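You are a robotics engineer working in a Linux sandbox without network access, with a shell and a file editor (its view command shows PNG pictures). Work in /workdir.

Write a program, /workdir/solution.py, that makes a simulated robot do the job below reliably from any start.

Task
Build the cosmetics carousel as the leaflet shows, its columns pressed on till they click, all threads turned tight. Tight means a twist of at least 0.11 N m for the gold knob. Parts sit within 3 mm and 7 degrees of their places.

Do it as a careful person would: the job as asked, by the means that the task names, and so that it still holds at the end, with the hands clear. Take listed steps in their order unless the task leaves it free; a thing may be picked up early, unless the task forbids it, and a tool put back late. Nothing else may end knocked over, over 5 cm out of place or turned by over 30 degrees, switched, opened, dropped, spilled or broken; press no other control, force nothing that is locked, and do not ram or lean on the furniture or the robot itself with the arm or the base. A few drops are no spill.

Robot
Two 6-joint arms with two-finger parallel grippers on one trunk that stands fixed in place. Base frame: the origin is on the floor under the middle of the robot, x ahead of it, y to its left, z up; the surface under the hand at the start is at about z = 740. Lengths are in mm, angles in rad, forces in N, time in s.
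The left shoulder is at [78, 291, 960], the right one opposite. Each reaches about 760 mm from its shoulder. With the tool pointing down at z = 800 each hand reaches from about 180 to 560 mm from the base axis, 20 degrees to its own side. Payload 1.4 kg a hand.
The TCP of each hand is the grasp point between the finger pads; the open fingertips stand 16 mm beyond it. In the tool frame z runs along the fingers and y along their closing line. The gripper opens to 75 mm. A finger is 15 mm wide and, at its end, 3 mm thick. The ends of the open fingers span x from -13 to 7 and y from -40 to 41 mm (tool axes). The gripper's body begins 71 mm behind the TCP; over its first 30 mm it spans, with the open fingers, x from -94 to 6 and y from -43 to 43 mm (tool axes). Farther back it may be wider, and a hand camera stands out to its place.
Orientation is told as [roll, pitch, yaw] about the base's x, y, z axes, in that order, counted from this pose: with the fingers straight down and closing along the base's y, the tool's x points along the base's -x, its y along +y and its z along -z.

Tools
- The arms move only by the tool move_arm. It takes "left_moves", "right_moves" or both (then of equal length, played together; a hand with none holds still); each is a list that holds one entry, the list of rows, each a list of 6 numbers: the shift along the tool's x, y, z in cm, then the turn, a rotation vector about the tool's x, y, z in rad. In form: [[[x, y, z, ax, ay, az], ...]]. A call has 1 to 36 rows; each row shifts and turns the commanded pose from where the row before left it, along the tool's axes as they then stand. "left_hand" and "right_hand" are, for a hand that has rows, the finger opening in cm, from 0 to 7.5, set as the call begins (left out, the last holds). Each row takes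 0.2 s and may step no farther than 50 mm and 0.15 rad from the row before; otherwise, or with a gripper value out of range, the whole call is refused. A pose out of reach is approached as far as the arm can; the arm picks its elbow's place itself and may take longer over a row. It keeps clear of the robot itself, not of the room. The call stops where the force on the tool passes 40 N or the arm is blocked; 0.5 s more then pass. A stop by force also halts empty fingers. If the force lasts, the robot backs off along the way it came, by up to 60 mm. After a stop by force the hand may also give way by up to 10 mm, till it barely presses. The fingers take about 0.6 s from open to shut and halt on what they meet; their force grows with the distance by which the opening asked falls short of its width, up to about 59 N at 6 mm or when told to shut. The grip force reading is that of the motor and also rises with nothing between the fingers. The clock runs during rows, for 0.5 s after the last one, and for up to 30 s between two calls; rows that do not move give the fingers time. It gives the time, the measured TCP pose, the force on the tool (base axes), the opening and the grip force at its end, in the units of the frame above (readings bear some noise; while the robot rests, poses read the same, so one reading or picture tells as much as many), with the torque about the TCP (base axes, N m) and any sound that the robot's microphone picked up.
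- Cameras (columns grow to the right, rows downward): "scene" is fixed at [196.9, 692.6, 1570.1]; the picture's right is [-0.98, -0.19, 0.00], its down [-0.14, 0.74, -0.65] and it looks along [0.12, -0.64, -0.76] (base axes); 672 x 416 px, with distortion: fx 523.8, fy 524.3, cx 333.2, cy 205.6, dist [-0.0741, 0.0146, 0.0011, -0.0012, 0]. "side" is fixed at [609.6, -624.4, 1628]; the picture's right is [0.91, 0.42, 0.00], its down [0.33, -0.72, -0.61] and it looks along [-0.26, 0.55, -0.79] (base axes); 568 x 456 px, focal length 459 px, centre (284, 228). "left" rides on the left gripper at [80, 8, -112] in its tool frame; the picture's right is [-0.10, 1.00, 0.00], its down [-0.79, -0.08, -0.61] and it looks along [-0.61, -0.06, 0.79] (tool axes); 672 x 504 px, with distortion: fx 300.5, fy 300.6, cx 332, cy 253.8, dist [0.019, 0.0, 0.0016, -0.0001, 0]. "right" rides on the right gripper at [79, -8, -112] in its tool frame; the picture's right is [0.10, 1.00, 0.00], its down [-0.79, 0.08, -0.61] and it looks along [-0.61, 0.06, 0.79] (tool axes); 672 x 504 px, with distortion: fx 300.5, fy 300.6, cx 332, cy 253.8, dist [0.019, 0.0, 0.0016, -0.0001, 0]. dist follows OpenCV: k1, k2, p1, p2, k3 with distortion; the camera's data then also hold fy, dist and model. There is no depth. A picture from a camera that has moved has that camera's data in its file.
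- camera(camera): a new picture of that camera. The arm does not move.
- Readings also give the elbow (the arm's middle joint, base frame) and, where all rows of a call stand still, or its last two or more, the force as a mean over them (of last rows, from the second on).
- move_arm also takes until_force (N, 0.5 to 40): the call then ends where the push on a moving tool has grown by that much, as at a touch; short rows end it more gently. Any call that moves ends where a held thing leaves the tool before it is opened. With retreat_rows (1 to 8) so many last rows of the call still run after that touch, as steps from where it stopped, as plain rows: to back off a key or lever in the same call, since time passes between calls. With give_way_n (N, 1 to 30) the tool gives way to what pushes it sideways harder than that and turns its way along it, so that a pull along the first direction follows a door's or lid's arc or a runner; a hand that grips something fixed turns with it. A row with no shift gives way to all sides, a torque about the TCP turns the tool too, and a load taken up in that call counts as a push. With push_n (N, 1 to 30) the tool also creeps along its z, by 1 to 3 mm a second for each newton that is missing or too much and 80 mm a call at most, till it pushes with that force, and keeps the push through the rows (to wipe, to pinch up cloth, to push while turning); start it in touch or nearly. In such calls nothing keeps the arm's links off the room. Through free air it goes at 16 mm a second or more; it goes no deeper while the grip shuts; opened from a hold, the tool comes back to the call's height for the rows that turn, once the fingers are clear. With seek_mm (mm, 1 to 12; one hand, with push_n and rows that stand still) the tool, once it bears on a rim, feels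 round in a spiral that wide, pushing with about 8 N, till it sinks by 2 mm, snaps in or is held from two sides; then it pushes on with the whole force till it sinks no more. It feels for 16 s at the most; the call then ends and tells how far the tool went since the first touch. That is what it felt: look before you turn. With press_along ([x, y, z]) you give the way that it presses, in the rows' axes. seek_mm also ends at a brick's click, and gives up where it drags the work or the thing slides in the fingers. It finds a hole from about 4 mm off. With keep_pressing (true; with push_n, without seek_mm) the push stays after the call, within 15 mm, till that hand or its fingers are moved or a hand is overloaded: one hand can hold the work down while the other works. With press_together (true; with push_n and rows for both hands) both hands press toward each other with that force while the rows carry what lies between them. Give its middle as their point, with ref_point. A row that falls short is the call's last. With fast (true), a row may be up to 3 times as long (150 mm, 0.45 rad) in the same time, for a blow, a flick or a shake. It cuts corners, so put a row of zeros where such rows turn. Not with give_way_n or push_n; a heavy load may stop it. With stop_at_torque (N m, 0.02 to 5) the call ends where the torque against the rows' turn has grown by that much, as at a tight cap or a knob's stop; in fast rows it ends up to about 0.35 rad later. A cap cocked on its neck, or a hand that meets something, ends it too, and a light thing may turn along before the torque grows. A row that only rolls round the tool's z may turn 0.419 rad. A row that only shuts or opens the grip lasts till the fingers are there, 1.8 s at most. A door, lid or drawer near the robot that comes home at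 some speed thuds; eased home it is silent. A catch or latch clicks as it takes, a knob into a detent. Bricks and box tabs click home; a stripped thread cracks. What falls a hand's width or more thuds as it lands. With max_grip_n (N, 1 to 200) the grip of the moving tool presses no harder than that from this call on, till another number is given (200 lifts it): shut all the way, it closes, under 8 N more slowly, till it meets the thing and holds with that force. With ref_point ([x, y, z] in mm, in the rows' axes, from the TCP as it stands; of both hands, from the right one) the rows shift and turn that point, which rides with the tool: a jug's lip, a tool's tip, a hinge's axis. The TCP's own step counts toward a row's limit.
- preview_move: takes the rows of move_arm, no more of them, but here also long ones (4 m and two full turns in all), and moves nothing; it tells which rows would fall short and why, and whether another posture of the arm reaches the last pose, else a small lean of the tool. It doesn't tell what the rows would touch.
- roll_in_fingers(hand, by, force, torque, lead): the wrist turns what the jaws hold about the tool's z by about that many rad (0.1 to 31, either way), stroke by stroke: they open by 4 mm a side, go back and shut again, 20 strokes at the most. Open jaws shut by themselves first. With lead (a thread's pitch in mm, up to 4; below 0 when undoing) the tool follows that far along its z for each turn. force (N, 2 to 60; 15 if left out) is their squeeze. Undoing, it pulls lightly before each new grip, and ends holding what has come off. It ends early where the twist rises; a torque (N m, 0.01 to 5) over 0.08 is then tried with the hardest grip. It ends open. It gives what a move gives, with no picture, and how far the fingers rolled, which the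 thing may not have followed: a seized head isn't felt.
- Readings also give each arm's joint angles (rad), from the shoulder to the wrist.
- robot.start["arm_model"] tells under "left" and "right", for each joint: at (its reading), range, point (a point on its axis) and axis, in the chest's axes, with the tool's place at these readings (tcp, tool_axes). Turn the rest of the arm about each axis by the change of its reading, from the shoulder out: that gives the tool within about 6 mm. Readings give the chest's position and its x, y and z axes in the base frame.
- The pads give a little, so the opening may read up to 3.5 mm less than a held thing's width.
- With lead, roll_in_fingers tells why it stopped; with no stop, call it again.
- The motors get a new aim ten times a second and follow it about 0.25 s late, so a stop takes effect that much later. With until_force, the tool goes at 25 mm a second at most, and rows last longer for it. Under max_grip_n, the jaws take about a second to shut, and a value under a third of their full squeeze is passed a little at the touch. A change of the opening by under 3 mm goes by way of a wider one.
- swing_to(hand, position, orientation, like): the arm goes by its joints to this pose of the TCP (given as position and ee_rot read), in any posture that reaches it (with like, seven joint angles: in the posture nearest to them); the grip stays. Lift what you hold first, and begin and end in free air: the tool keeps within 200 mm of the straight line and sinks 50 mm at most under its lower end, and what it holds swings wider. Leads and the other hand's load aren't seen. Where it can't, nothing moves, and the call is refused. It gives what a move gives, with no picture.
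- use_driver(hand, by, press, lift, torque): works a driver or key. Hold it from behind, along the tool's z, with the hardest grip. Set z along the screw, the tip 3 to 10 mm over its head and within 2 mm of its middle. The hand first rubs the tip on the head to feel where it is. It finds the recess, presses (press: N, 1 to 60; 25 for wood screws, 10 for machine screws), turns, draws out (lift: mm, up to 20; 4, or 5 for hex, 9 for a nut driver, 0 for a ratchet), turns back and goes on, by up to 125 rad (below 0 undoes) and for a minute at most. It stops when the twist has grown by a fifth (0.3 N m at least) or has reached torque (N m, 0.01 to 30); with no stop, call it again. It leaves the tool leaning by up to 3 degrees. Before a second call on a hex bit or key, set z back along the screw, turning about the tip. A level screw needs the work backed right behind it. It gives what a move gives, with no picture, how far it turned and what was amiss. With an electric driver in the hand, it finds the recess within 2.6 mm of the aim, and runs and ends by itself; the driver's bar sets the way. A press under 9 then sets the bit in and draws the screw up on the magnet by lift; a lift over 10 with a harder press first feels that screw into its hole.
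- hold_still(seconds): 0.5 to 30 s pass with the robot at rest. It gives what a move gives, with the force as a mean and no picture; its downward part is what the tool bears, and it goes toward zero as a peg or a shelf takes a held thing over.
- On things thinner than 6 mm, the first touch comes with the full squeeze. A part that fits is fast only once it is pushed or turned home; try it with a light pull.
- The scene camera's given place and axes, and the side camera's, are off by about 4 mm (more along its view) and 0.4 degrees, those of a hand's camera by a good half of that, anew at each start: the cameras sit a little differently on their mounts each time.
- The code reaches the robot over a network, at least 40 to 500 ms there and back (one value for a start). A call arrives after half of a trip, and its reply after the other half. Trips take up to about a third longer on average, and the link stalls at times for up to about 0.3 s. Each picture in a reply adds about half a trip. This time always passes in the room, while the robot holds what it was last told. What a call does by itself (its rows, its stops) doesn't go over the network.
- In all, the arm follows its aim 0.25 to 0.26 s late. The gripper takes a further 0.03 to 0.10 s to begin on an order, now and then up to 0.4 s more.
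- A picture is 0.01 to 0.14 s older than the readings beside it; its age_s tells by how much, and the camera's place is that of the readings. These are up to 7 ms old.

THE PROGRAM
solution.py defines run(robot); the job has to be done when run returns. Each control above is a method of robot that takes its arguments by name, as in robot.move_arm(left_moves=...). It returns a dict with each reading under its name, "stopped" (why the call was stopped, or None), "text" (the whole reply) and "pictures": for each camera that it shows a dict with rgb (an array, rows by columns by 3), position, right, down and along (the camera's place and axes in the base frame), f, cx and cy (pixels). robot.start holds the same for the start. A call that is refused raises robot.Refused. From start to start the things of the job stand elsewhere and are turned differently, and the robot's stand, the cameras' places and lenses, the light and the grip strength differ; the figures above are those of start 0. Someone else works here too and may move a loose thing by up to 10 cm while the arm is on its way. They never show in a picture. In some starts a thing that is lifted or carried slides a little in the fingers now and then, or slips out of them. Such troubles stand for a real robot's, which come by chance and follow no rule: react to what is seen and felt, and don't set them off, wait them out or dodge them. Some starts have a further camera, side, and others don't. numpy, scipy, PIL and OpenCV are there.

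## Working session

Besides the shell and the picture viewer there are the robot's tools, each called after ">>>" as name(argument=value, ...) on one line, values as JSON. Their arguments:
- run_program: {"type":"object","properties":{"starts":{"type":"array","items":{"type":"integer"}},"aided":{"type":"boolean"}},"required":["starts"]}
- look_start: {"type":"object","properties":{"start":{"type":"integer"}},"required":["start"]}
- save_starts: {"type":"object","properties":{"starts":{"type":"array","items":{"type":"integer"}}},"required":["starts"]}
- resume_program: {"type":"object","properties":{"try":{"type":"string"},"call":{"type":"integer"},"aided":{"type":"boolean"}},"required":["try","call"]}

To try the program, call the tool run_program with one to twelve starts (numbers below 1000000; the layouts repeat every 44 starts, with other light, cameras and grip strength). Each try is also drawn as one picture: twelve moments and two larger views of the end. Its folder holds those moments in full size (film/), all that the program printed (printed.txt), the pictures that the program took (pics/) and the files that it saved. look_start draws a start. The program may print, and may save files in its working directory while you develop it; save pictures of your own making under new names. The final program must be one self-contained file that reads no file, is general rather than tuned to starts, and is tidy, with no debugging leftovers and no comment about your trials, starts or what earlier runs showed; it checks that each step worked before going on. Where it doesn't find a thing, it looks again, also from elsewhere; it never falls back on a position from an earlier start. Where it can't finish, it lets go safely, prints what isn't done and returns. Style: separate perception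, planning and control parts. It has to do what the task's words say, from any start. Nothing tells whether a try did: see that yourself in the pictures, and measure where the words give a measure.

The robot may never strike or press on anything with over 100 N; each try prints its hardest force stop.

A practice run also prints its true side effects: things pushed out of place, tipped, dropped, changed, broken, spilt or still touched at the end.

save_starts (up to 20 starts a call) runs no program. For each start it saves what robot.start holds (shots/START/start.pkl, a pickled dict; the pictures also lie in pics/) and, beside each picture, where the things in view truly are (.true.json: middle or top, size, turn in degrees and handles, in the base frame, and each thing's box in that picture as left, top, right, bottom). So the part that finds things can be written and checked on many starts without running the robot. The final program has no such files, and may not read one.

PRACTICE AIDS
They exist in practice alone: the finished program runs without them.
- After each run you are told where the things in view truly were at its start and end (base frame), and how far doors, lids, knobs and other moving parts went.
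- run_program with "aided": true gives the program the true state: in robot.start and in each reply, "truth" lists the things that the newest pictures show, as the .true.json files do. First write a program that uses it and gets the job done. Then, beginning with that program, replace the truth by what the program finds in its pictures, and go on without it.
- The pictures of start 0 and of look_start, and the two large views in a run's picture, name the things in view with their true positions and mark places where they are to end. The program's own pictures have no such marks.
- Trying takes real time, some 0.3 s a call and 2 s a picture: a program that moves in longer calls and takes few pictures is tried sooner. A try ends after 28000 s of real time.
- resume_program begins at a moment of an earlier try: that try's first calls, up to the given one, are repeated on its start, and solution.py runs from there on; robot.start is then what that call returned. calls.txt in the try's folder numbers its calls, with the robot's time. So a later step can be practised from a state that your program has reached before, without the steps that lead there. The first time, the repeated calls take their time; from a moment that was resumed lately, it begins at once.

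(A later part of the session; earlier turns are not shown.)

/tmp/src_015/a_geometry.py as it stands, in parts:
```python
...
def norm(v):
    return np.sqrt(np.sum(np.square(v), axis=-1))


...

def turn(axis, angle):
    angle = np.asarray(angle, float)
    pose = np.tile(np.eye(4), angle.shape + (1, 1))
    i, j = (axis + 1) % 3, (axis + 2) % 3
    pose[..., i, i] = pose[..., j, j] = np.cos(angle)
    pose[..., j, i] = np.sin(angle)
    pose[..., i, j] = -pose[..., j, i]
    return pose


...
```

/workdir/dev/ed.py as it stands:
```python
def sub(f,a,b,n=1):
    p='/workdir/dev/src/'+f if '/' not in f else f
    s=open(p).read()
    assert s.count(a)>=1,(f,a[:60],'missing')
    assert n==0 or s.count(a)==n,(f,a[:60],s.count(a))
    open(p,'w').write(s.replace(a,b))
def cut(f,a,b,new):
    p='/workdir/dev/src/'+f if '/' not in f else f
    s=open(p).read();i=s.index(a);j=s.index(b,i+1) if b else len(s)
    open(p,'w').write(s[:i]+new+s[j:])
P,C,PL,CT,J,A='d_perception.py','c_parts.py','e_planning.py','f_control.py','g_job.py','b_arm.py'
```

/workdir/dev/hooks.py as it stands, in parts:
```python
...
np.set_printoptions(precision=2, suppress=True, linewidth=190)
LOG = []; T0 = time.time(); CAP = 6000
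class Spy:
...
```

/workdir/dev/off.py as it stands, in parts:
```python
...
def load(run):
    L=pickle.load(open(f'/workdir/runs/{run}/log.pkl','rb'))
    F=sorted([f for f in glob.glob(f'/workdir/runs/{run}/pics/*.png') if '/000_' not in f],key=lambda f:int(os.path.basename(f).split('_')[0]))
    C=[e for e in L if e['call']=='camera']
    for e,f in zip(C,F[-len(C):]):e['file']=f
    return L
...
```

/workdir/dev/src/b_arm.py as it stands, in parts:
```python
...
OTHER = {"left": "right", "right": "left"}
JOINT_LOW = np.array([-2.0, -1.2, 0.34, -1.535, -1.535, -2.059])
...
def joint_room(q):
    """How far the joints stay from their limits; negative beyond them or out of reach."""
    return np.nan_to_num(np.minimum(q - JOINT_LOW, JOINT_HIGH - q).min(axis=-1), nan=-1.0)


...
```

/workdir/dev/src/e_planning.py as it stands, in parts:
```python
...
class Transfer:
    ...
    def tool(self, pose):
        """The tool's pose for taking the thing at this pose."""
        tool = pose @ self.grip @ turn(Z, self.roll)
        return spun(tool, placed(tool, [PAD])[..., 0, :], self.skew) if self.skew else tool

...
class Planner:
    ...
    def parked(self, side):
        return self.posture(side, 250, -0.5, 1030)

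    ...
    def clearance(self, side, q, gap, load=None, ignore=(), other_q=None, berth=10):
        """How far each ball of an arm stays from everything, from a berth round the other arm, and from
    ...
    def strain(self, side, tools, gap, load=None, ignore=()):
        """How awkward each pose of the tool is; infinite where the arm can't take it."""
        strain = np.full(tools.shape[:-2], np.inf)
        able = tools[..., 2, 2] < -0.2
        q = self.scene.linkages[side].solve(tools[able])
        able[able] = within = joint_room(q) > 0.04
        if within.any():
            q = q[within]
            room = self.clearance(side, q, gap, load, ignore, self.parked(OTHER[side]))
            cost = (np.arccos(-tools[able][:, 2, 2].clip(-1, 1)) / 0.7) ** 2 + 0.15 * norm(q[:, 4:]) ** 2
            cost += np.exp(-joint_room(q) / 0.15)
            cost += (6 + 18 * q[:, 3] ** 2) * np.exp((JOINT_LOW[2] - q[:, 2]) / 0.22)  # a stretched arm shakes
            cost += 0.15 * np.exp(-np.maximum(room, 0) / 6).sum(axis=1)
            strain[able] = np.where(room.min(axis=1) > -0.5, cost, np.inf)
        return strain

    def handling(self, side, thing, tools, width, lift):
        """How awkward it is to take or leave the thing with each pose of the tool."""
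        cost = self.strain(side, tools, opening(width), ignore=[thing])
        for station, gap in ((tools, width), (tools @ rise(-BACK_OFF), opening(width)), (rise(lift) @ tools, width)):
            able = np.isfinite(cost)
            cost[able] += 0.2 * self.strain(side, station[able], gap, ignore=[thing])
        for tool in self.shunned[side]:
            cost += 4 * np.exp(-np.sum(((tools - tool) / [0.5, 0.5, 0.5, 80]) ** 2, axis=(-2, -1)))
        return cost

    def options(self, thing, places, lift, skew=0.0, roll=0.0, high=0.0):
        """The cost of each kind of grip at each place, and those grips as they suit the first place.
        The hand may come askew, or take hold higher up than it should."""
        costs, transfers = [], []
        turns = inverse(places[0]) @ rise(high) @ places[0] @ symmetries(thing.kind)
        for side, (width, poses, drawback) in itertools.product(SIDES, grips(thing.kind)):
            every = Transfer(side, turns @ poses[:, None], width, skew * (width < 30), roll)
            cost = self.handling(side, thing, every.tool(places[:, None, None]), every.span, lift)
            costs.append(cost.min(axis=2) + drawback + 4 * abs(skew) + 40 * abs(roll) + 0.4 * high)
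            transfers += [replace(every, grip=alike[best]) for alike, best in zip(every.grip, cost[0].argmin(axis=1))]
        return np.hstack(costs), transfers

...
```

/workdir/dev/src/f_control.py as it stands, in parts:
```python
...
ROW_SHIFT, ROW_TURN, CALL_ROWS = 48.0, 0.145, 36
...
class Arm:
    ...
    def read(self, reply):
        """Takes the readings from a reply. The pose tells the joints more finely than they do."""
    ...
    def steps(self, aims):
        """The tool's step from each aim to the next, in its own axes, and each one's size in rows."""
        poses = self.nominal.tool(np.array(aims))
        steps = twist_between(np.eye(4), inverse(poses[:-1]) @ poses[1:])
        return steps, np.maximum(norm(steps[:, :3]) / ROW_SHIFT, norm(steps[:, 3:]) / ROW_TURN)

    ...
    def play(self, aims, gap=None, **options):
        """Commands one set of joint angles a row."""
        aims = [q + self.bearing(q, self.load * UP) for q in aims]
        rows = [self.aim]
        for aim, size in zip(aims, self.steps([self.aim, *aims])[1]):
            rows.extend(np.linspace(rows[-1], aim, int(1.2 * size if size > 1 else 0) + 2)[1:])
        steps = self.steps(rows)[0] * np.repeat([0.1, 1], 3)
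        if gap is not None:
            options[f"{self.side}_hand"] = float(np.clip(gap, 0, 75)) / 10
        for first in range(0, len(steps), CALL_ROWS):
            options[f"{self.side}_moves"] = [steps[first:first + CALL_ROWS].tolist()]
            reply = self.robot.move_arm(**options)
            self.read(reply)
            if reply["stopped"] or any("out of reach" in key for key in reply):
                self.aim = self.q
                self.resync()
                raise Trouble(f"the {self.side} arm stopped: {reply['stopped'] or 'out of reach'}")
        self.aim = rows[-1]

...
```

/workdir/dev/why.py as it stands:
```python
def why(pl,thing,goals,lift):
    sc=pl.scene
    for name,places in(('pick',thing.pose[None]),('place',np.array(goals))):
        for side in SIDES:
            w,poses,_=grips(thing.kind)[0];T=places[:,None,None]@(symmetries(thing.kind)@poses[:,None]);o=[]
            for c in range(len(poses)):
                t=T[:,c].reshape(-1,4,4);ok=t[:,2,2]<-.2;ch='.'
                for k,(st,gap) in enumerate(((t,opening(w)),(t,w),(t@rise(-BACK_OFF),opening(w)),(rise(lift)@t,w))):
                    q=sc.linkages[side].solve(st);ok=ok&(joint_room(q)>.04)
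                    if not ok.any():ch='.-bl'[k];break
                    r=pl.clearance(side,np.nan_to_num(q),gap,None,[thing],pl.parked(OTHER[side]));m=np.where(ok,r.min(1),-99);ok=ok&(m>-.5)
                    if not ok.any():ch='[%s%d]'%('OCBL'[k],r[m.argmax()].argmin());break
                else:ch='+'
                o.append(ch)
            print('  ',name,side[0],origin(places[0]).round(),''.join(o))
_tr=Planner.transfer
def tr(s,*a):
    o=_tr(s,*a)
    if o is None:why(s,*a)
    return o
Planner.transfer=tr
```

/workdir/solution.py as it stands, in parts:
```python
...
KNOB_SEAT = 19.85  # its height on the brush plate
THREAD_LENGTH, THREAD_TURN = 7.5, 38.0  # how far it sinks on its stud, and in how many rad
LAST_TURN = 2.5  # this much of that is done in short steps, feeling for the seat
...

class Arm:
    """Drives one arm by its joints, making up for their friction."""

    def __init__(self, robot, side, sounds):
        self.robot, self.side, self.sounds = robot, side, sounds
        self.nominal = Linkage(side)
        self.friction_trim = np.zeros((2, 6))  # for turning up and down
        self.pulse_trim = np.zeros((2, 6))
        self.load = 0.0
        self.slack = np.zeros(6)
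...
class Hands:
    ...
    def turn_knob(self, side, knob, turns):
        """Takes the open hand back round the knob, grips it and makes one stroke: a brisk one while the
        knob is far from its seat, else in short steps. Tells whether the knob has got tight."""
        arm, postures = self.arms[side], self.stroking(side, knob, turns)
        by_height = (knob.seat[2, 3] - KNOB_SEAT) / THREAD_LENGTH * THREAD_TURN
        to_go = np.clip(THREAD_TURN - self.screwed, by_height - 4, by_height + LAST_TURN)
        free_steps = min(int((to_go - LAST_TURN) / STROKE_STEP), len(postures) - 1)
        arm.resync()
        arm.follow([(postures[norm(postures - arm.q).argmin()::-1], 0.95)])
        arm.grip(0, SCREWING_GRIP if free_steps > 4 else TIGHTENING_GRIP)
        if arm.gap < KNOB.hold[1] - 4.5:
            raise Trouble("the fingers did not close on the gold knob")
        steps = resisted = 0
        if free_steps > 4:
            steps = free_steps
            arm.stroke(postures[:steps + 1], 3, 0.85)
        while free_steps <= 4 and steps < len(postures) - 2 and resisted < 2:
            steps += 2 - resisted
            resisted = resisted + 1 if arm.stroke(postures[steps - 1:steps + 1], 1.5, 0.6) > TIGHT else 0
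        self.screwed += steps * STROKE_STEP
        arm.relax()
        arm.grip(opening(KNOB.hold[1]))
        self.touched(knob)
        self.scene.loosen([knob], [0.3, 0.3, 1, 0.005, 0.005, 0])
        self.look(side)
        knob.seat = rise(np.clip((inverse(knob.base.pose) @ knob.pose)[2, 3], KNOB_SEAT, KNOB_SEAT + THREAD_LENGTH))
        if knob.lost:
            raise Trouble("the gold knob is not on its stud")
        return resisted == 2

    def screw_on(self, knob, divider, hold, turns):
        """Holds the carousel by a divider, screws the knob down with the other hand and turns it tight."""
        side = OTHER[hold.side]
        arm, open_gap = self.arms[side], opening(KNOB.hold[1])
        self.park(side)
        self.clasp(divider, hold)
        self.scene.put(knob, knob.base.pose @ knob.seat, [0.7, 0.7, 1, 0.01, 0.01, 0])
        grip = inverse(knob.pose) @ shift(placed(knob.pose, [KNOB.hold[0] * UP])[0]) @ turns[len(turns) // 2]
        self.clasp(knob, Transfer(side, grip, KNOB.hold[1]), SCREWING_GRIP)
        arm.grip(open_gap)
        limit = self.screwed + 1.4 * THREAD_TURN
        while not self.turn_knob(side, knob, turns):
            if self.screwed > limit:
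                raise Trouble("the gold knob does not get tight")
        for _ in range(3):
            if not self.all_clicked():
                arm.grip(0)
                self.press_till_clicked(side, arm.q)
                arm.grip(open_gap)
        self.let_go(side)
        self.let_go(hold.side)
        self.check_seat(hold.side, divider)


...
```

```bash
cd /workdir; cat > /tmp/e.py <<'E'
exec(open('/workdir/dev/ed.py').read())
cut(PL,"        if within.any():\n            q = q[within]","    def handling",'''        q = q[within]
        cost = (np.arccos(-tools[able][:, 2, 2].clip(-1, 1)) / 0.7) ** 2 + 0.15 * norm(q[:, 4:]) ** 2
        cost += np.exp(-joint_room(q) / 0.15)
        cost += (6 + 18 * q[:, 3] ** 2) * np.exp((JOINT_LOW[2] - q[:, 2]) / 0.22)  # a stretched arm shakes
        for batch in batches(len(q), 250):
            room = self.clearance(side, q[batch], gap, load, ignore, self.parked(OTHER[side]))
            cost[batch] += np.where(room.min(axis=1) > -0.5, 0.15 * np.exp(-room.clip(0) / 6).sum(axis=1), np.inf)
        strain[able] = cost
        return strain

''')
sub(PL,'''            cost = self.handling(side, thing, every.tool(places[:, None, None]), every.span, lift)
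''','''            cost = np.concatenate([self.handling(side, thing, every.tool(places[batch, None, None]), every.span, lift)
                                   for batch in batches(len(places), 12)])
''')
sub('a_geometry.py','''def turn(axis, angle):''','''def batches(count, size):
    """Slices that take a long array a few entries at a time, to spare memory."""
    return [slice(first, first + size) for first in range(0, count, size)]


def turn(axis, angle):''')
sub(CT,'''        for first in range(0, len(steps), CALL_ROWS):
            options[f"{self.side}_moves"] = [steps[first:first + CALL_ROWS].tolist()]''','''        for batch in batches(len(steps), CALL_ROWS):
            options[f"{self.side}_moves"] = [steps[batch].tolist()]''')
E
python /tmp/e.py; python dev/mock.py 38 2>&1 | tail -3 | cut -c1-300; cat dev/tr.py; python dev/tr.py 017_start8814 261 680 | cut -c1-9000
```

```text
The carousel is built.
38 38 cpu 977 s 379 110 grR30 gkR60> ltL45 tdR30 tdR45 @ltR38 tdL30 tdL45 lcL37 mtR45 ldR38 ldL38 ldR45 ldL53 scR45 stL45 scR52> scL30 bpR45 gkR26 @tdL63 @gkR60
rss 166
import sys,re
run=sys.argv[1];a=int(sys.argv[2]) if len(sys.argv)>2 else 0;b=int(sys.argv[3]) if len(sys.argv)>3 else 99999;keep=sys.argv[4] if len(sys.argv)>4 else '.'
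o='';last=''
for l in open(f'/workdir/runs/{run}/trace.txt'):
    try:n,t,r=l.strip().split(None,2);int(n)
    except Exception:continue
    if not a<=int(n)<=b:continue
    r=re.sub(r'"\w+ joints allow[^\]]*\],? ?','',r)
    if r.startswith(('REPLY {} None','CHECKPOINT')) and 'lost' not in r:continue
    if r.startswith('short'):r='s'+r.split()[1]
    if r.startswith('turns'):r='t('+' '.join('%.0f'%float(x) for x in re.findall(r'-?[\d.]+',r))+')'
    if r.startswith('press'):r='p'+r.split()[1]
    r=re.sub(r'-?\d+\.\d\d+',lambda m:'%.1f'%float(m[0]) if abs(float(m[0]))<30 else '%.0f'%float(m[0]),r);r=re.sub(r'\s+',' ',r).replace("'",'').replace('look ','').replace('grip ','g').replace('[ ','[')
    if r==last or not(r[:3].isupper() and r[:3].isalpha() or re.match(keep,r)):continue
    last=r;o+=(f'\n{n} {t} ' if r.startswith(('TRANS','TROUBLE','SCREW')) else ' ')+r.replace('TRANSFER ','')
print(o)
 r lc16!:0/0 OK [0.3 -0.3 1.1 0.1 -0.2 0.0]
261 611s ld13 [244. -174. 752.] r 4 tilt 15 r mt2!:0/0 t(-4 -6 6 4) g(0, 200) 2.8 SLIDE False r mt2!:0/0 ld13*!:0/0 l mt2:67/75 ld13*!:40/75 ACROSS False [0. 0. 0. 0. 0. 0.] r mt2:90/43 ld13*:51/34 t(12 -12 -19 -12) t(12 -3 -8 -4) r mt2:82/45 ld13*:54/36 t(9 -6 -15 -5) t(10 -3 -2 -2) r mt2:70/46 ld13*:56/41 t(7 -5 -13 -3) t(8 -3 -7 -1) r mt2!:71/47 ld13*!:0/0 t(7 -3 -9 -2) t(7 -3 -8 -3) r mt2:70/47 ld13*:67/45 t(5 -5 -16 -6) r mt2:77/50 ld13*:87/39 t(30 -6 -18 -2) t(31 -5 -15 -3) r mt2:79/50 ld13*:93/41 t(31 -4 -15 -4) t(32 -1 -9 -1) r mt2:85/52 ld13*:96/41 t(34 -4 -12 -18) t(35 -2 -11 -3)
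323 724s TROUBLE the low divider cant be lined up SLIDE True l mt2:65/28 ld13*:87/80 ACROSS True [3.5 -0.1 1.9 0.1 19.8 0.3] l mt2:69/27 ld13*:89/80 r mt2:85/54 ld13*:82/34 t(10 -10 3 -8) t(10 -2 2 1) l mt2:72/24 ld13*:81/78 r mt2:89/55 ld13*:84/34 t(10 -3 1 0) t(11 -3 1 1) l mt2:70/25 ld13*:76/80 r mt2:89/55 ld13*:83/34 t(10 -4 2 2) t(9 -3 2 2) l mt2:74/25 ld13*:82/80 r mt2:88/55 ld13*:83/34 t(10 -3 2 2) t(10 -3 1 2) l mt2:76/25 ld13*:77/81 r mt2:89/55 ld13*:84/34 t(10 -3 3 4) l mt2:79/30 ld13*:82/72 r mt2:87/70 ld13*:82/34 t(35 4 1 -1) t(35 1 1 -1) low 0.3 l mt2:60/25 ld13*:72/41 r mt2:86/54 ld13*!:0/0 s0.6 p4 g(17.0,) 16.9 l mt2!:46/26 r mt2:85/70 OK [0.4 0.1 1.3 0.5 2.8 0.0]
381 836s ld12 [243. -208. 751.] r 4 tilt 8 r mt2!:0/0 t(2 2 5 2) g(0, 200) 2.9 r mt2!:0/0 ld12*:78/40 l mt2:78/76 ld12*:87/83 ACROSS True [0.2 0.2 -0.4 -0.1 -0.3 -0.3] l mt2:79/76 ld12*:87/81 r mt2:84/78 ld12*:62/40 t(14 4 8 2) t(15 1 1 2) l mt2:80/75 ld12*:86/83 r mt2:83/80 ld12*:81/40 t(14 -1 0 7) t(14 -2 1 3) low -0.0 l mt2:81/69 ld12*:82/42 r mt2:84/77 ld12*!:0/0 s1.2 p4 g(16.9,) 17.0 l mt2:81/68 r mt2:82/82 OK [-0.2 0.3 1.8 1.3 -0.3 0.0]
418 909s ld11 [244. -242. 751.] r 4 tilt 1 r mt2!:0/0 t(-2 3 2 2) g(0, 200) 3.1 r mt2!:0/0 ld11*:86/46 l mt2!:41/31 ld11*:75/47 ACROSS True [-1.8 0.4 -0.5 -0.1 0.2 -0.6] l mt2!:38/32 ld11*:87/50 r mt2:83/68 ld11*:83/41 t(28 -1 -9 -2) t(28 2 -0 -2) l mt2!:36/31 ld11*:89/54 r mt2:84/68 ld11*:83/41 t(29 1 -1 -6) t(29 1 2 -2) low 8.2 6.6 l mt2!:77/30 ld11*:76/39 r mt2:80/67 ld11*:93/33 s17.1 l mt2:89/43 ld11*:88/64 ACROSS True [2.8 -0.1 2.0 0. 0.6 -0.2] l mt2!:32/38 ld11*:93/37 SPIN 2 l mt2!:74/36 ld11*:91/41 r mt2:76/71 ld11*:54/43 t(0 -0 24 -17) l mt2!:33/41 ld11*:86/52 r mt2:80/69 ld11*:55/48 t(21 3 -3 3) t(21 1 -2 1) l mt2!:33/41 ld11*:93/60 SLIDE False r mt2:73/73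 ld11*!:73/58 t(18 -0 3 2) l mt2!:40/41 ld11*:91/61 SLIDE False r mt2:73/72 ld11*!:90/40 t(17 -1 3 1) l mt2!:36/41 ld11*:90/61 r mt2:73/73 ld11*:56/53 t(17 1 8 -4) l mt2!:21/44 ld11*:75/65 SLIDE False r mt2:77/70 ld11*!:86/63 t(11 10 63 15) REPLY {right hand out of reach, approached as far as the arm can: row 15 (row 15: the arm would meet the other arm; short by 9.0 mm and 0.0 rad)} None
481 1024s TROUBLE the right arm stopped: out of reach SLIDE False l mt2:82/58 ld11*!:35/82 ACROSS False [0. 0. 0. 0. 0. 0.] r mt2:84/60 ld11*:63/44 t(18 -11 -2 22) t(18 -0 -2 4) r mt2:87/59 ld11*:58/47 t(19 1 -4 -2) t(19 -0 0 -2) low -0.0 s-0.4 p4 g(17.1,) 17.1 r mt2:78/69 OK [0.0 0.2 -0.1 0.1 -0.1 -0.3]
504 1089s ld10 [244. -275. 752.] r 4 tilt 8 r mt2!:0/0 t(2 2 1 -5) g(0, 200) 3.4 r mt2!:0/0 ld10*:89/34 l mt2:55/49 ld10*:93/41 ACROSS True [-0.5 0.1 0.1 0.0 -0.0 -0.1] l mt2:66/51 ld10*:87/42 r mt2:77/71 ld10*:81/40 t(16 3 7 5) t(15 1 1 1) low 0.2 l mt2!:55/39 ld10*!:0/0 r mt2:73/69 ld10*:73/25 s0.8 p4 g(17.4,) 17.3 l mt2!:20/36 r mt2:71/78 OK [-0.0 -0.1 0.1 0.7 -0.0 0.4] l mt2!:22/37 r mt2:77/49 OK [0.6 -0.5 -0.5 -1.8 2.2 0.6]
537 1188s sc17 [526. -206. 742.] r 22 tilt 14 r mt2!:55/2 t(3 -0 -4 -3) g(0, 200) 21.1 r mt2!:0/0 sc17*:82/51 r mt2:83/71 sc17*:94/50 t(16 8 -2 3) t(17 -1 -1 4) low 1.6 -0.5 s0.5 REPLY {heard: snap} None p8 g(38.9,) 38.8 r mt2:85/69 OK [0.2 -0.2 0.2 -1.9 -0.4 0.5]
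558 1236s st14 [279. 227. 748.] r 14 tilt 30 r sc17!:0/0 t(2 -3 -8 5) g(0, 200) 13.0 r st14*:88/86 sc17!:0/0 r st14*:86/86 sc17:82/89 r st14*:82/87 sc17!:0/0 t(15 1 3 0) t(15 1 2 -0) low -1.7 s1.3 p8 g(30.9,) 30.6 r sc17!:0/0 OK [0.2 0.1 1.0 0.0 -0.6 0.9]
580 1285s sc18 [573. -132. 741.] r 22 tilt 31 r st14!:0/0 t(1 2 -6 0) g(0, 200) 21.0 r st14!:0/0 sc18*:98/57 r st14:84/92 sc18*:98/54 t(18 -3 -0 1) t(18 -2 -3 1) low -0.6 s1.5 REPLY {heard: snap} None p8 g(39.0,) 38.7 r st14:88/85 OK [0.1 -0.8 0.8 -2.2 0.1 -0.4]
602 1337s bp3 [224. -400. 748.] r 24 tilt 15 r sc18!:0/0 REPLY {right hand out of reach, approached as far as the arm can: "row 5 (row 5: the arm would meet the robots body; short by 4.0 mm and 0.0 rad)"} None
607 1348s TROUBLE the right arm stopped: out of reach g(58.9,) 58.7 r sc18!:0/0
611 1355s bp3 [224. -400. 748.] r 24 tilt 15 REPLY {right hand out of reach, approached as far as the arm can: "row 6 (row 6: the arm would meet the robots body; short by 8.0 mm and 0.0 rad)"} None
614 1361s TROUBLE the right arm stopped: out of reach
614 1361s sc18 [372. -130. 934.] r 22 tilt 20 r sc18:93/100 t(-4 1 6 -3) g(0, 200) 21.1 SPIN -24 g(39.1,) 39.1 r sc18:92/100
624 1383s bp3 [224. -400. 748.] r 24 tilt 15 r sc18!:0/0 t(-2 2 -1 -2) g(0, 200) 23.3 r bp3*:90/76 sc18!:0/0 r bp3*:92/75 sc18:87/79 r bp3*:87/75 sc18!:0/0 t(15 -0 -7 -2) t(14 -0 4 -1) r bp3*:88/75 sc18!:0/0 t(14 -0 2 -1) low -0.4 s1.7 p8 g(41.3,) 41.2 r sc18!:0/0 OK [-0.1 0.1 1.1 0.6 -1.6 -0.1]
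648 1445s gk19 [404. -242. 749.] r 27 tilt 29 r bp3!:0/0 t(15 -6 -35 -3) g(0, 200) 25.3 r bp3!:0/0 gk19*:58/64 SPIN 9 r bp3:91/99 gk19*:80/64 t(18 4 13 4) t(18 -1 6 9) r bp3:91/95 gk19*:77/63 t(17 -2 4 7) t(17 -2 -2 5) low 1.8 1.4 p4 r bp3:92/87 gk19*:73/63 s0.8 p4 g(43.3,) 43.1 r bp3:94/84 OK [0.8 -0.0 -0.1 0.2 0.8 -0.0]
678 1518s td6 [369. -79. 777.] l 4 tilt 43
```

```bash
cd /workdir; for r in runs/016* runs/017*; do echo "$r: $(grep -E 'TROUBLE|SLIDE True|thud' $r/trace.txt | sed -E 's/TROUBLE //; s/the (left|right) arm stopped: stopped in row [0-9]+//; s/; the commanded.*//; s/ [0-9]+s / /' | cut -c1-60 | head -12 | tr '\n' ';')"; done; python dev/tr.py 017_start8816 443 620 'g|s' | cut -c1-900
```

```text
runs/016_start4411: 401 no hand can bring the gold knob to its place;409 no hand can bring the gold knob to its place;415 no hand can bring the gold knob to its place;421 no hand can bring the gold knob to its place;427 no hand can bring the gold knob to its place;433 no hand can bring the gold knob to its place;439 no hand can bring the gold knob to its place;439 the gold knob is not in its place;
runs/016_start4412: 441 the short column is not where it was;
runs/016_start4413: 359 the fingers did not close on the short column;
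runs/016_start4416: 113 the left arm finds no free way;172 the left arm finds no free way;214 SLIDE True;219 SLIDE True;220 the place of the tall divider is out of reach;246 the tall divider does not sit in its place;285 the tall divider is nowhere to be seen;356 the tall divider is not where it was;395 the tall divider is nowhere to be seen;423 the tall divider is nowhere to be seen;451 the tall divider is nowhere to be seen;479 the tall divider is nowhere to be seen;
runs/016_start4417: 54 the large tray is not where it was;
runs/016_start4418: 385 the fingers did not close on the short column;
runs/016_start4419: 
runs/016_start4420: 
runs/016_start4422: 65 no hand can bring the large tray to its place;73 no hand can bring the large tray to its place;79 no hand can bring the large tray to its place;85 no hand can bring the large tray to its place;91 no hand can bring the large tray to its place;97 no hand can bring the large tray to its place;103 no hand can bring the large tray to its place;103 the large tray is not in its place;
runs/016_start4437: 272 the medium tray does not go in;451  (right hand): the held thing left the tool;
runs/016_start4438: 207 the large tray is not where it was;561 the low divider does not go in;657 the low divider does not go in;
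runs/016_start4439: 414 no hand can bring the short column to its place;423 the small tray is not where it was;431   REPLY {'heard': 'thud'} None;461 the short column is not where it was;464 the small tray is not where it was;475 the small tray is not where it was;484 the small tray is not where it was;495 the small tray is not where it was;506 the small tray is not where it was;515 the small tray is not where it was;515 the small tray is not in its place;
runs/017_start8811: 
runs/017_start8814: 323 the low divider can't be lined up;333 SLIDE True;481 the right arm stopped: out of reach;607 the right arm stopped: out of reach;614 the right arm stopped: out of reach;
runs/017_start8816: 470  (left hand): the held thing left the tool;
runs/017_start8822: 33 the glide ring is not where it was;
runs/017_start8823: 
runs/017_start8824: 462 the small tray is not where it was;553 the gold knob is not where it was;
runs/017_start8826: 
runs/017_start8829: 
runs/017_start8832: 39 the fingers did not close on the glide ring;42 the glide ring is not where it was;
runs/017_start8838: 
runs/017_start8839: 
runs/017_start8841: 

443 887s sc18 [601. -177. 751.] r 22 tilt 33 skew0.3 via g(0, 200) 21.4 g(39.4,) 39.3
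460 940s sc18 [279. 171. 759.] l 22 tilt 29 g(0, 200) 20.8 REPLY {} stopped in row 14 (left hand): the held thing left the tool; the commanded pose is now the measured one
470 958s TROUBLE the left arm stopped: stopped in row 14 (left hand): the held thing left the tool; the commanded pose is now the measured one SEARCH sc18 (array([298., 162., 762.]), np.float64(1.7))
476 968s sc18 [298. 162. 762.] l 22 tilt 36 g(0, 200) 21.0 s14.9 ACROSS True [-1.8 0.1 2.8 0.1 -6.2 0.2] s5.7 REPLY {heard: snap} None g(38.7,) 39.0
518 1059s bp3 [361. -462. 748.] r 24 tilt 23 g(0, 200) 23.3 s1.2 g(41.3,) 41.0
539 1108s gk19 [630. -269. 766.] r 15 tilt 59 via g(0, 200) 14.1 g(32.0,) 31.7
555 1164s gk19 [399. -470. 766.] r 27 tilt 38 g(0, 200) 26.4 s3.3 ACROSS True [-1.1 -0.1 2.8 0.0 -1.4 0.0] s-0.3 g(44.3,) 44.2
614 1274s td8 [438. -68. 776.] l 4 tilt 43 g(0, 200) 3.2
619 1284s gk19 [428. -117. 997.] r 27 tilt 30
```

```bash
cd /workdir; grep -n -A32 "def turn_knob" runs/015_start44/solution.py | cut -c1-150; grep -n -A16 "def stroke" runs/015_start44/solution.py | cut -c1-150;  grep -n "_GRIP" runs/015_start44/solution.py | head -2; python - <<'E'
import pickle,numpy as np
for r in ('015_start44','015_start53','015_start50'):
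    L=pickle.load(open(f'runs/{r}/log.pkl','rb'))
    print(r)
    for e in L:
        o=e['out']
        if o.get('stopped') and 'left the tool' in o['stopped']:
            print(' ',e['n'],[x['kw'].get('max_grip_n') for x in L[e['n']-3:e['n']+1]],[(x['out'].get('right_grip_force'),x['out'].get('right_finger_gap')) for x in L[e['n']-1:e['n']+1]],o['right_wrist_torque'],o['right_ft_force'])
E
```

```text
2025:    def turn_knob(self, side, knob, turns, start, grip, push, pace):
2026-        """Takes the open hand back round the knob to one of the turns, grips, and strokes on through the
2027-        rest of them. Gives the twist at the end of that stroke."""
2028-        arm, postures = self.arms[side], self.stroking(side, knob, turns[start:])
2029-        arm.resync()
2030-        arm.follow([(postures[norm(postures - arm.q).argmin()::-1], 0.95)])
2031-        arm.grip(0, grip)
2032-        if arm.gap < KNOB.hold[1] - 4.5:
2033-            raise Trouble("the fingers did not close on the gold knob")
2034-        twist = arm.stroke(postures, push, pace)
2035-        arm.grip(opening(KNOB.hold[1]))
2036-        self.touched(knob)
2037-        self.scene.loosen([knob], [0.3, 0.3, 1, 0.005, 0.005, 0])
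2038-        self.look(side)
2039-        knob.seat = rise(np.clip((inverse(knob.base.pose) @ knob.pose)[2, 3], KNOB_SEAT, KNOB_SEAT + THREAD_LENGTH))
2040-        if knob.lost:
2041-            raise Trouble("the gold knob is not on its stud")
2042-        return twist
2043-
2044-    def screw_on(self, knob, divider, hold, turns):
2045-        """Holds the carousel by a divider, screws the knob down with the other hand and turns it tight."""
2046-        side, middle = OTHER[hold.side], len(turns) // 2
2047-        self.park(side)
2048-        self.clasp(divider, hold)
2049-        self.scene.put(knob, knob.base.pose @ knob.seat, [0.7, 0.7, 1, 0.01, 0.01, 0])
2050-        grip = inverse(knob.pose) @ shift(placed(knob.pose, [KNOB.hold[0] * UP])[0]) @ turns[middle] @ shift(-PAD)
2051-        self.clasp(knob, Transfer(side, grip, KNOB.hold[1]), SCREWING_GRIP)
2052-        to_go = (knob.seat[2, 3] - KNOB_SEAT) / THREAD_LENGTH
2053-        if to_go > 0.7:  # turned back first, it drops square into the thread
2054-            self.arms[side].stroke(self.stroking(side, knob, turns[middle::-1]), 2, 0.7)
2055-        self.arms[side].grip(opening(KNOB.hold[1]))
2056-        angle = THREAD_TURN * to_go + 4
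2057-        for grip in TIGHTENING_GRIPS:
1662:    def stroke(self, postures, push, pace):
1663-        """Turns what the fingers hold while pushing it down; gives the twist that this took at the end."""
1664-        self.load = -push
1665-        self.follow([(postures, pace)])
1666-        twist = STIFFNESS * (postures[-1] - self.q) @ (postures[-1] - postures[-2]) / STROKE_STEP
1667-        self.load = 0.0
1668-        self.relax()
1669-        return twist
1670-
1671-    def grip(self, gap, force=200):
1672-        """Opens or shuts the fingers with the arm at rest."""
1673-        self.read(self.robot.move_arm(**{f"{self.side}_moves": [[[0] * 6]], f"{self.side}_hand": gap / 10},
1674-                                      max_grip_n=force))
1675-
1676-    def picture(self):
1677-        reply = self.robot.camera(camera=self.side)
1678-        self.sounds.append(str(reply.get("heard")))
1527:SCREWING_GRIP, TIGHTENING_GRIPS = 14, (21, 23, 25, 27, 29)  # these slip before the thread can strip
2051:        self.clasp(knob, Transfer(side, grip, KNOB.hold[1]), SCREWING_GRIP)
015_start44
  404 [None, None, None, None] [(58.8, 23.1), (45.3, 0.0)] [0.06, 0.06, -0.04] [-0.2, 0.8, -0.4]
  611 [None, None, 14, None] [(11.4, 26.7), (0.1, 0.1)] [-0.03, 0.01, -0.04] [3.0, 3.3, 2.8]
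  649 [None, None, 14, None] [(9.8, 27.0), (45.3, 0.0)] [-0.05, 0.05, -0.03] [2.7, 2.7, 3.1]
  679 [None, None, 14, None] [(14.7, 26.2), (17.9, 0.1)] [-0.03, 0.06, -0.07] [2.9, 2.7, 2.8]
  708 [None, None, 14, None] [(11.9, 26.5), (0.3, 6.1)] [0.01, 0.05, -0.03] [2.0, 2.2, 2.7]
  743 [None, None, 14, None] [(11.1, 26.5), (0.3, 7.8)] [-0.01, 0.06, 0.02] [3.3, 2.5, 3.4]
  774 [None, None, 14, None] [(11.7, 26.4), (0.2, 0.1)] [-0.04, 0.04, -0.04] [2.2, 3.2, 1.9]
  807 [None, None, 14, None] [(11.7, 26.7), (26.8, 0.0)] [-0.07, 0.02, -0.03] [2.8, 2.8, 2.8]
015_start53
  582 [None, None, 14, None] [(14.9, 26.6), (16.2, 0.3)] [0.0, 0.04, 0.0] [2.7, 1.9, 2.4]
  614 [None, None, 14, None] [(9.9, 26.9), (0.6, 1.9)] [-0.04, 0.0, -0.03] [2.0, 1.9, 2.3]
  658 [None, None, 14, None] [(8.7, 27.0), (0.0, 3.5)] [-0.03, 0.0, -0.02] [2.3, 2.1, 2.2]
  691 [None, None, 14, None] [(10.8, 26.7), (0.1, 0.1)] [-0.06, -0.02, -0.06] [3.0, 2.6, 1.5]
  726 [None, None, 14, None] [(13.9, 26.6), (0.1, 0.2)] [-0.07, 0.02, -0.05] [1.5, 3.0, 1.8]
015_start50
  675 [None, None, 14, None] [(9.3, 26.9), (33.5, 0.1)] [-0.03, 0.03, 0.0] [4.5, 3.0, 2.2]
  710 [None, None, 14, None] [(10.6, 26.7), (0.0, 0.0)] [-0.02, 0.04, -0.07] [3.7, 2.3, 2.2]
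  755 [None, None, 14, None] [(16.1, 26.6), (44.2, 0.0)] [-0.04, 0.05, -0.07] [4.0, 2.7, 3.0]
```

```bash
cd /workdir; cat > /tmp/e.py <<'E'
exec(open('/workdir/dev/ed.py').read())
sub(CT,'''        by_height = (knob.seat[2, 3] - KNOB_SEAT) / THREAD_LENGTH * THREAD_TURN
        to_go = np.clip(THREAD_TURN - self.screwed, by_height - 4, by_height + LAST_TURN)
''','''        to_go = np.clip(THREAD_TURN - self.screwed, turn_left(knob) - 4, turn_left(knob) + LAST_TURN)
''')
sub(CT,"limit = self.screwed + 1.4 * THREAD_TURN","limit = self.screwed + 1.2 * turn_left(knob) + 3 * LAST_TURN")
sub(CT,'''class Arm:
''','''def turn_left(knob):
    """How far the knob has yet to turn, going by its height."""
    return (knob.seat[2, 3] - KNOB_SEAT) / THREAD_LENGTH * THREAD_TURN


class Arm:
''')
sub('/workdir/dev/hooks.py','CAP = 6000','CAP = 10500')
E
python /tmp/e.py; (python dev/mock.py 11 22 2>&1 | cut -c1-300) & python dev/mock.py 39 4 2>&1 | cut -c1-300; wait; cat dev/src/*.py dev/hooks.py > solution.py; rm -rf runs/011* runs/009*
```

```text
The carousel is built.
39 41 cpu 946 s 371 107 grR22 scR46> ltL45 tdR15 tdR30 tdL38 tdR15 lcR22 mtR30 ldR23 ldR30 @mtR30 ldR23 ldR30 scR15 stR45 scR47> scL30 bpR38 gkR38 @tdL63 @gkR38
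rss 161
The carousel is built.
4 19 cpu 834 s 326 100 grR8 ltR45 tdR8 tdR0 tdR8 tdR15 lcR15 mtR30 ldR15 ldR23 ldR0 ldR7 scR45 stR23 scR52 bpR23 gkR38 @tdL43 @gkR38
rss 179
The carousel is built.
11 36 cpu 886 s 343 102 grR8 ltL38 tdR8 tdR0 tdR15 tdR8 lcR30 mtR30 ldR15 ldR23 ldR0 ldR7 scR22 stR30 scR23 bpR23 gkL52> gkL30 @tdL43 @gkR37
rss 167
   pick l [650.  88. 748.] ..............[O32][O32][O32][O32][O32]
   pick r [650.  88. 748.] ..................[O32]
   place l [ 580. -157.  772.] ..................+
   place r [ 580. -157.  772.] +++++++++b.++++++++
The carousel is built.
22 53 cpu 988 s 393 117 grR22 scR45> gkR56> lcR30> ltL45> ltR53 tdR23 tdR38 @ltR38 tdR23 tdR38 lcR30 mtR38 ldR30 ldR38 @mtR60 ldR23 ldR38 scR45 stR45 scR37 bpR45 gkR41 @tdL67 @gkR45
rss 168
```

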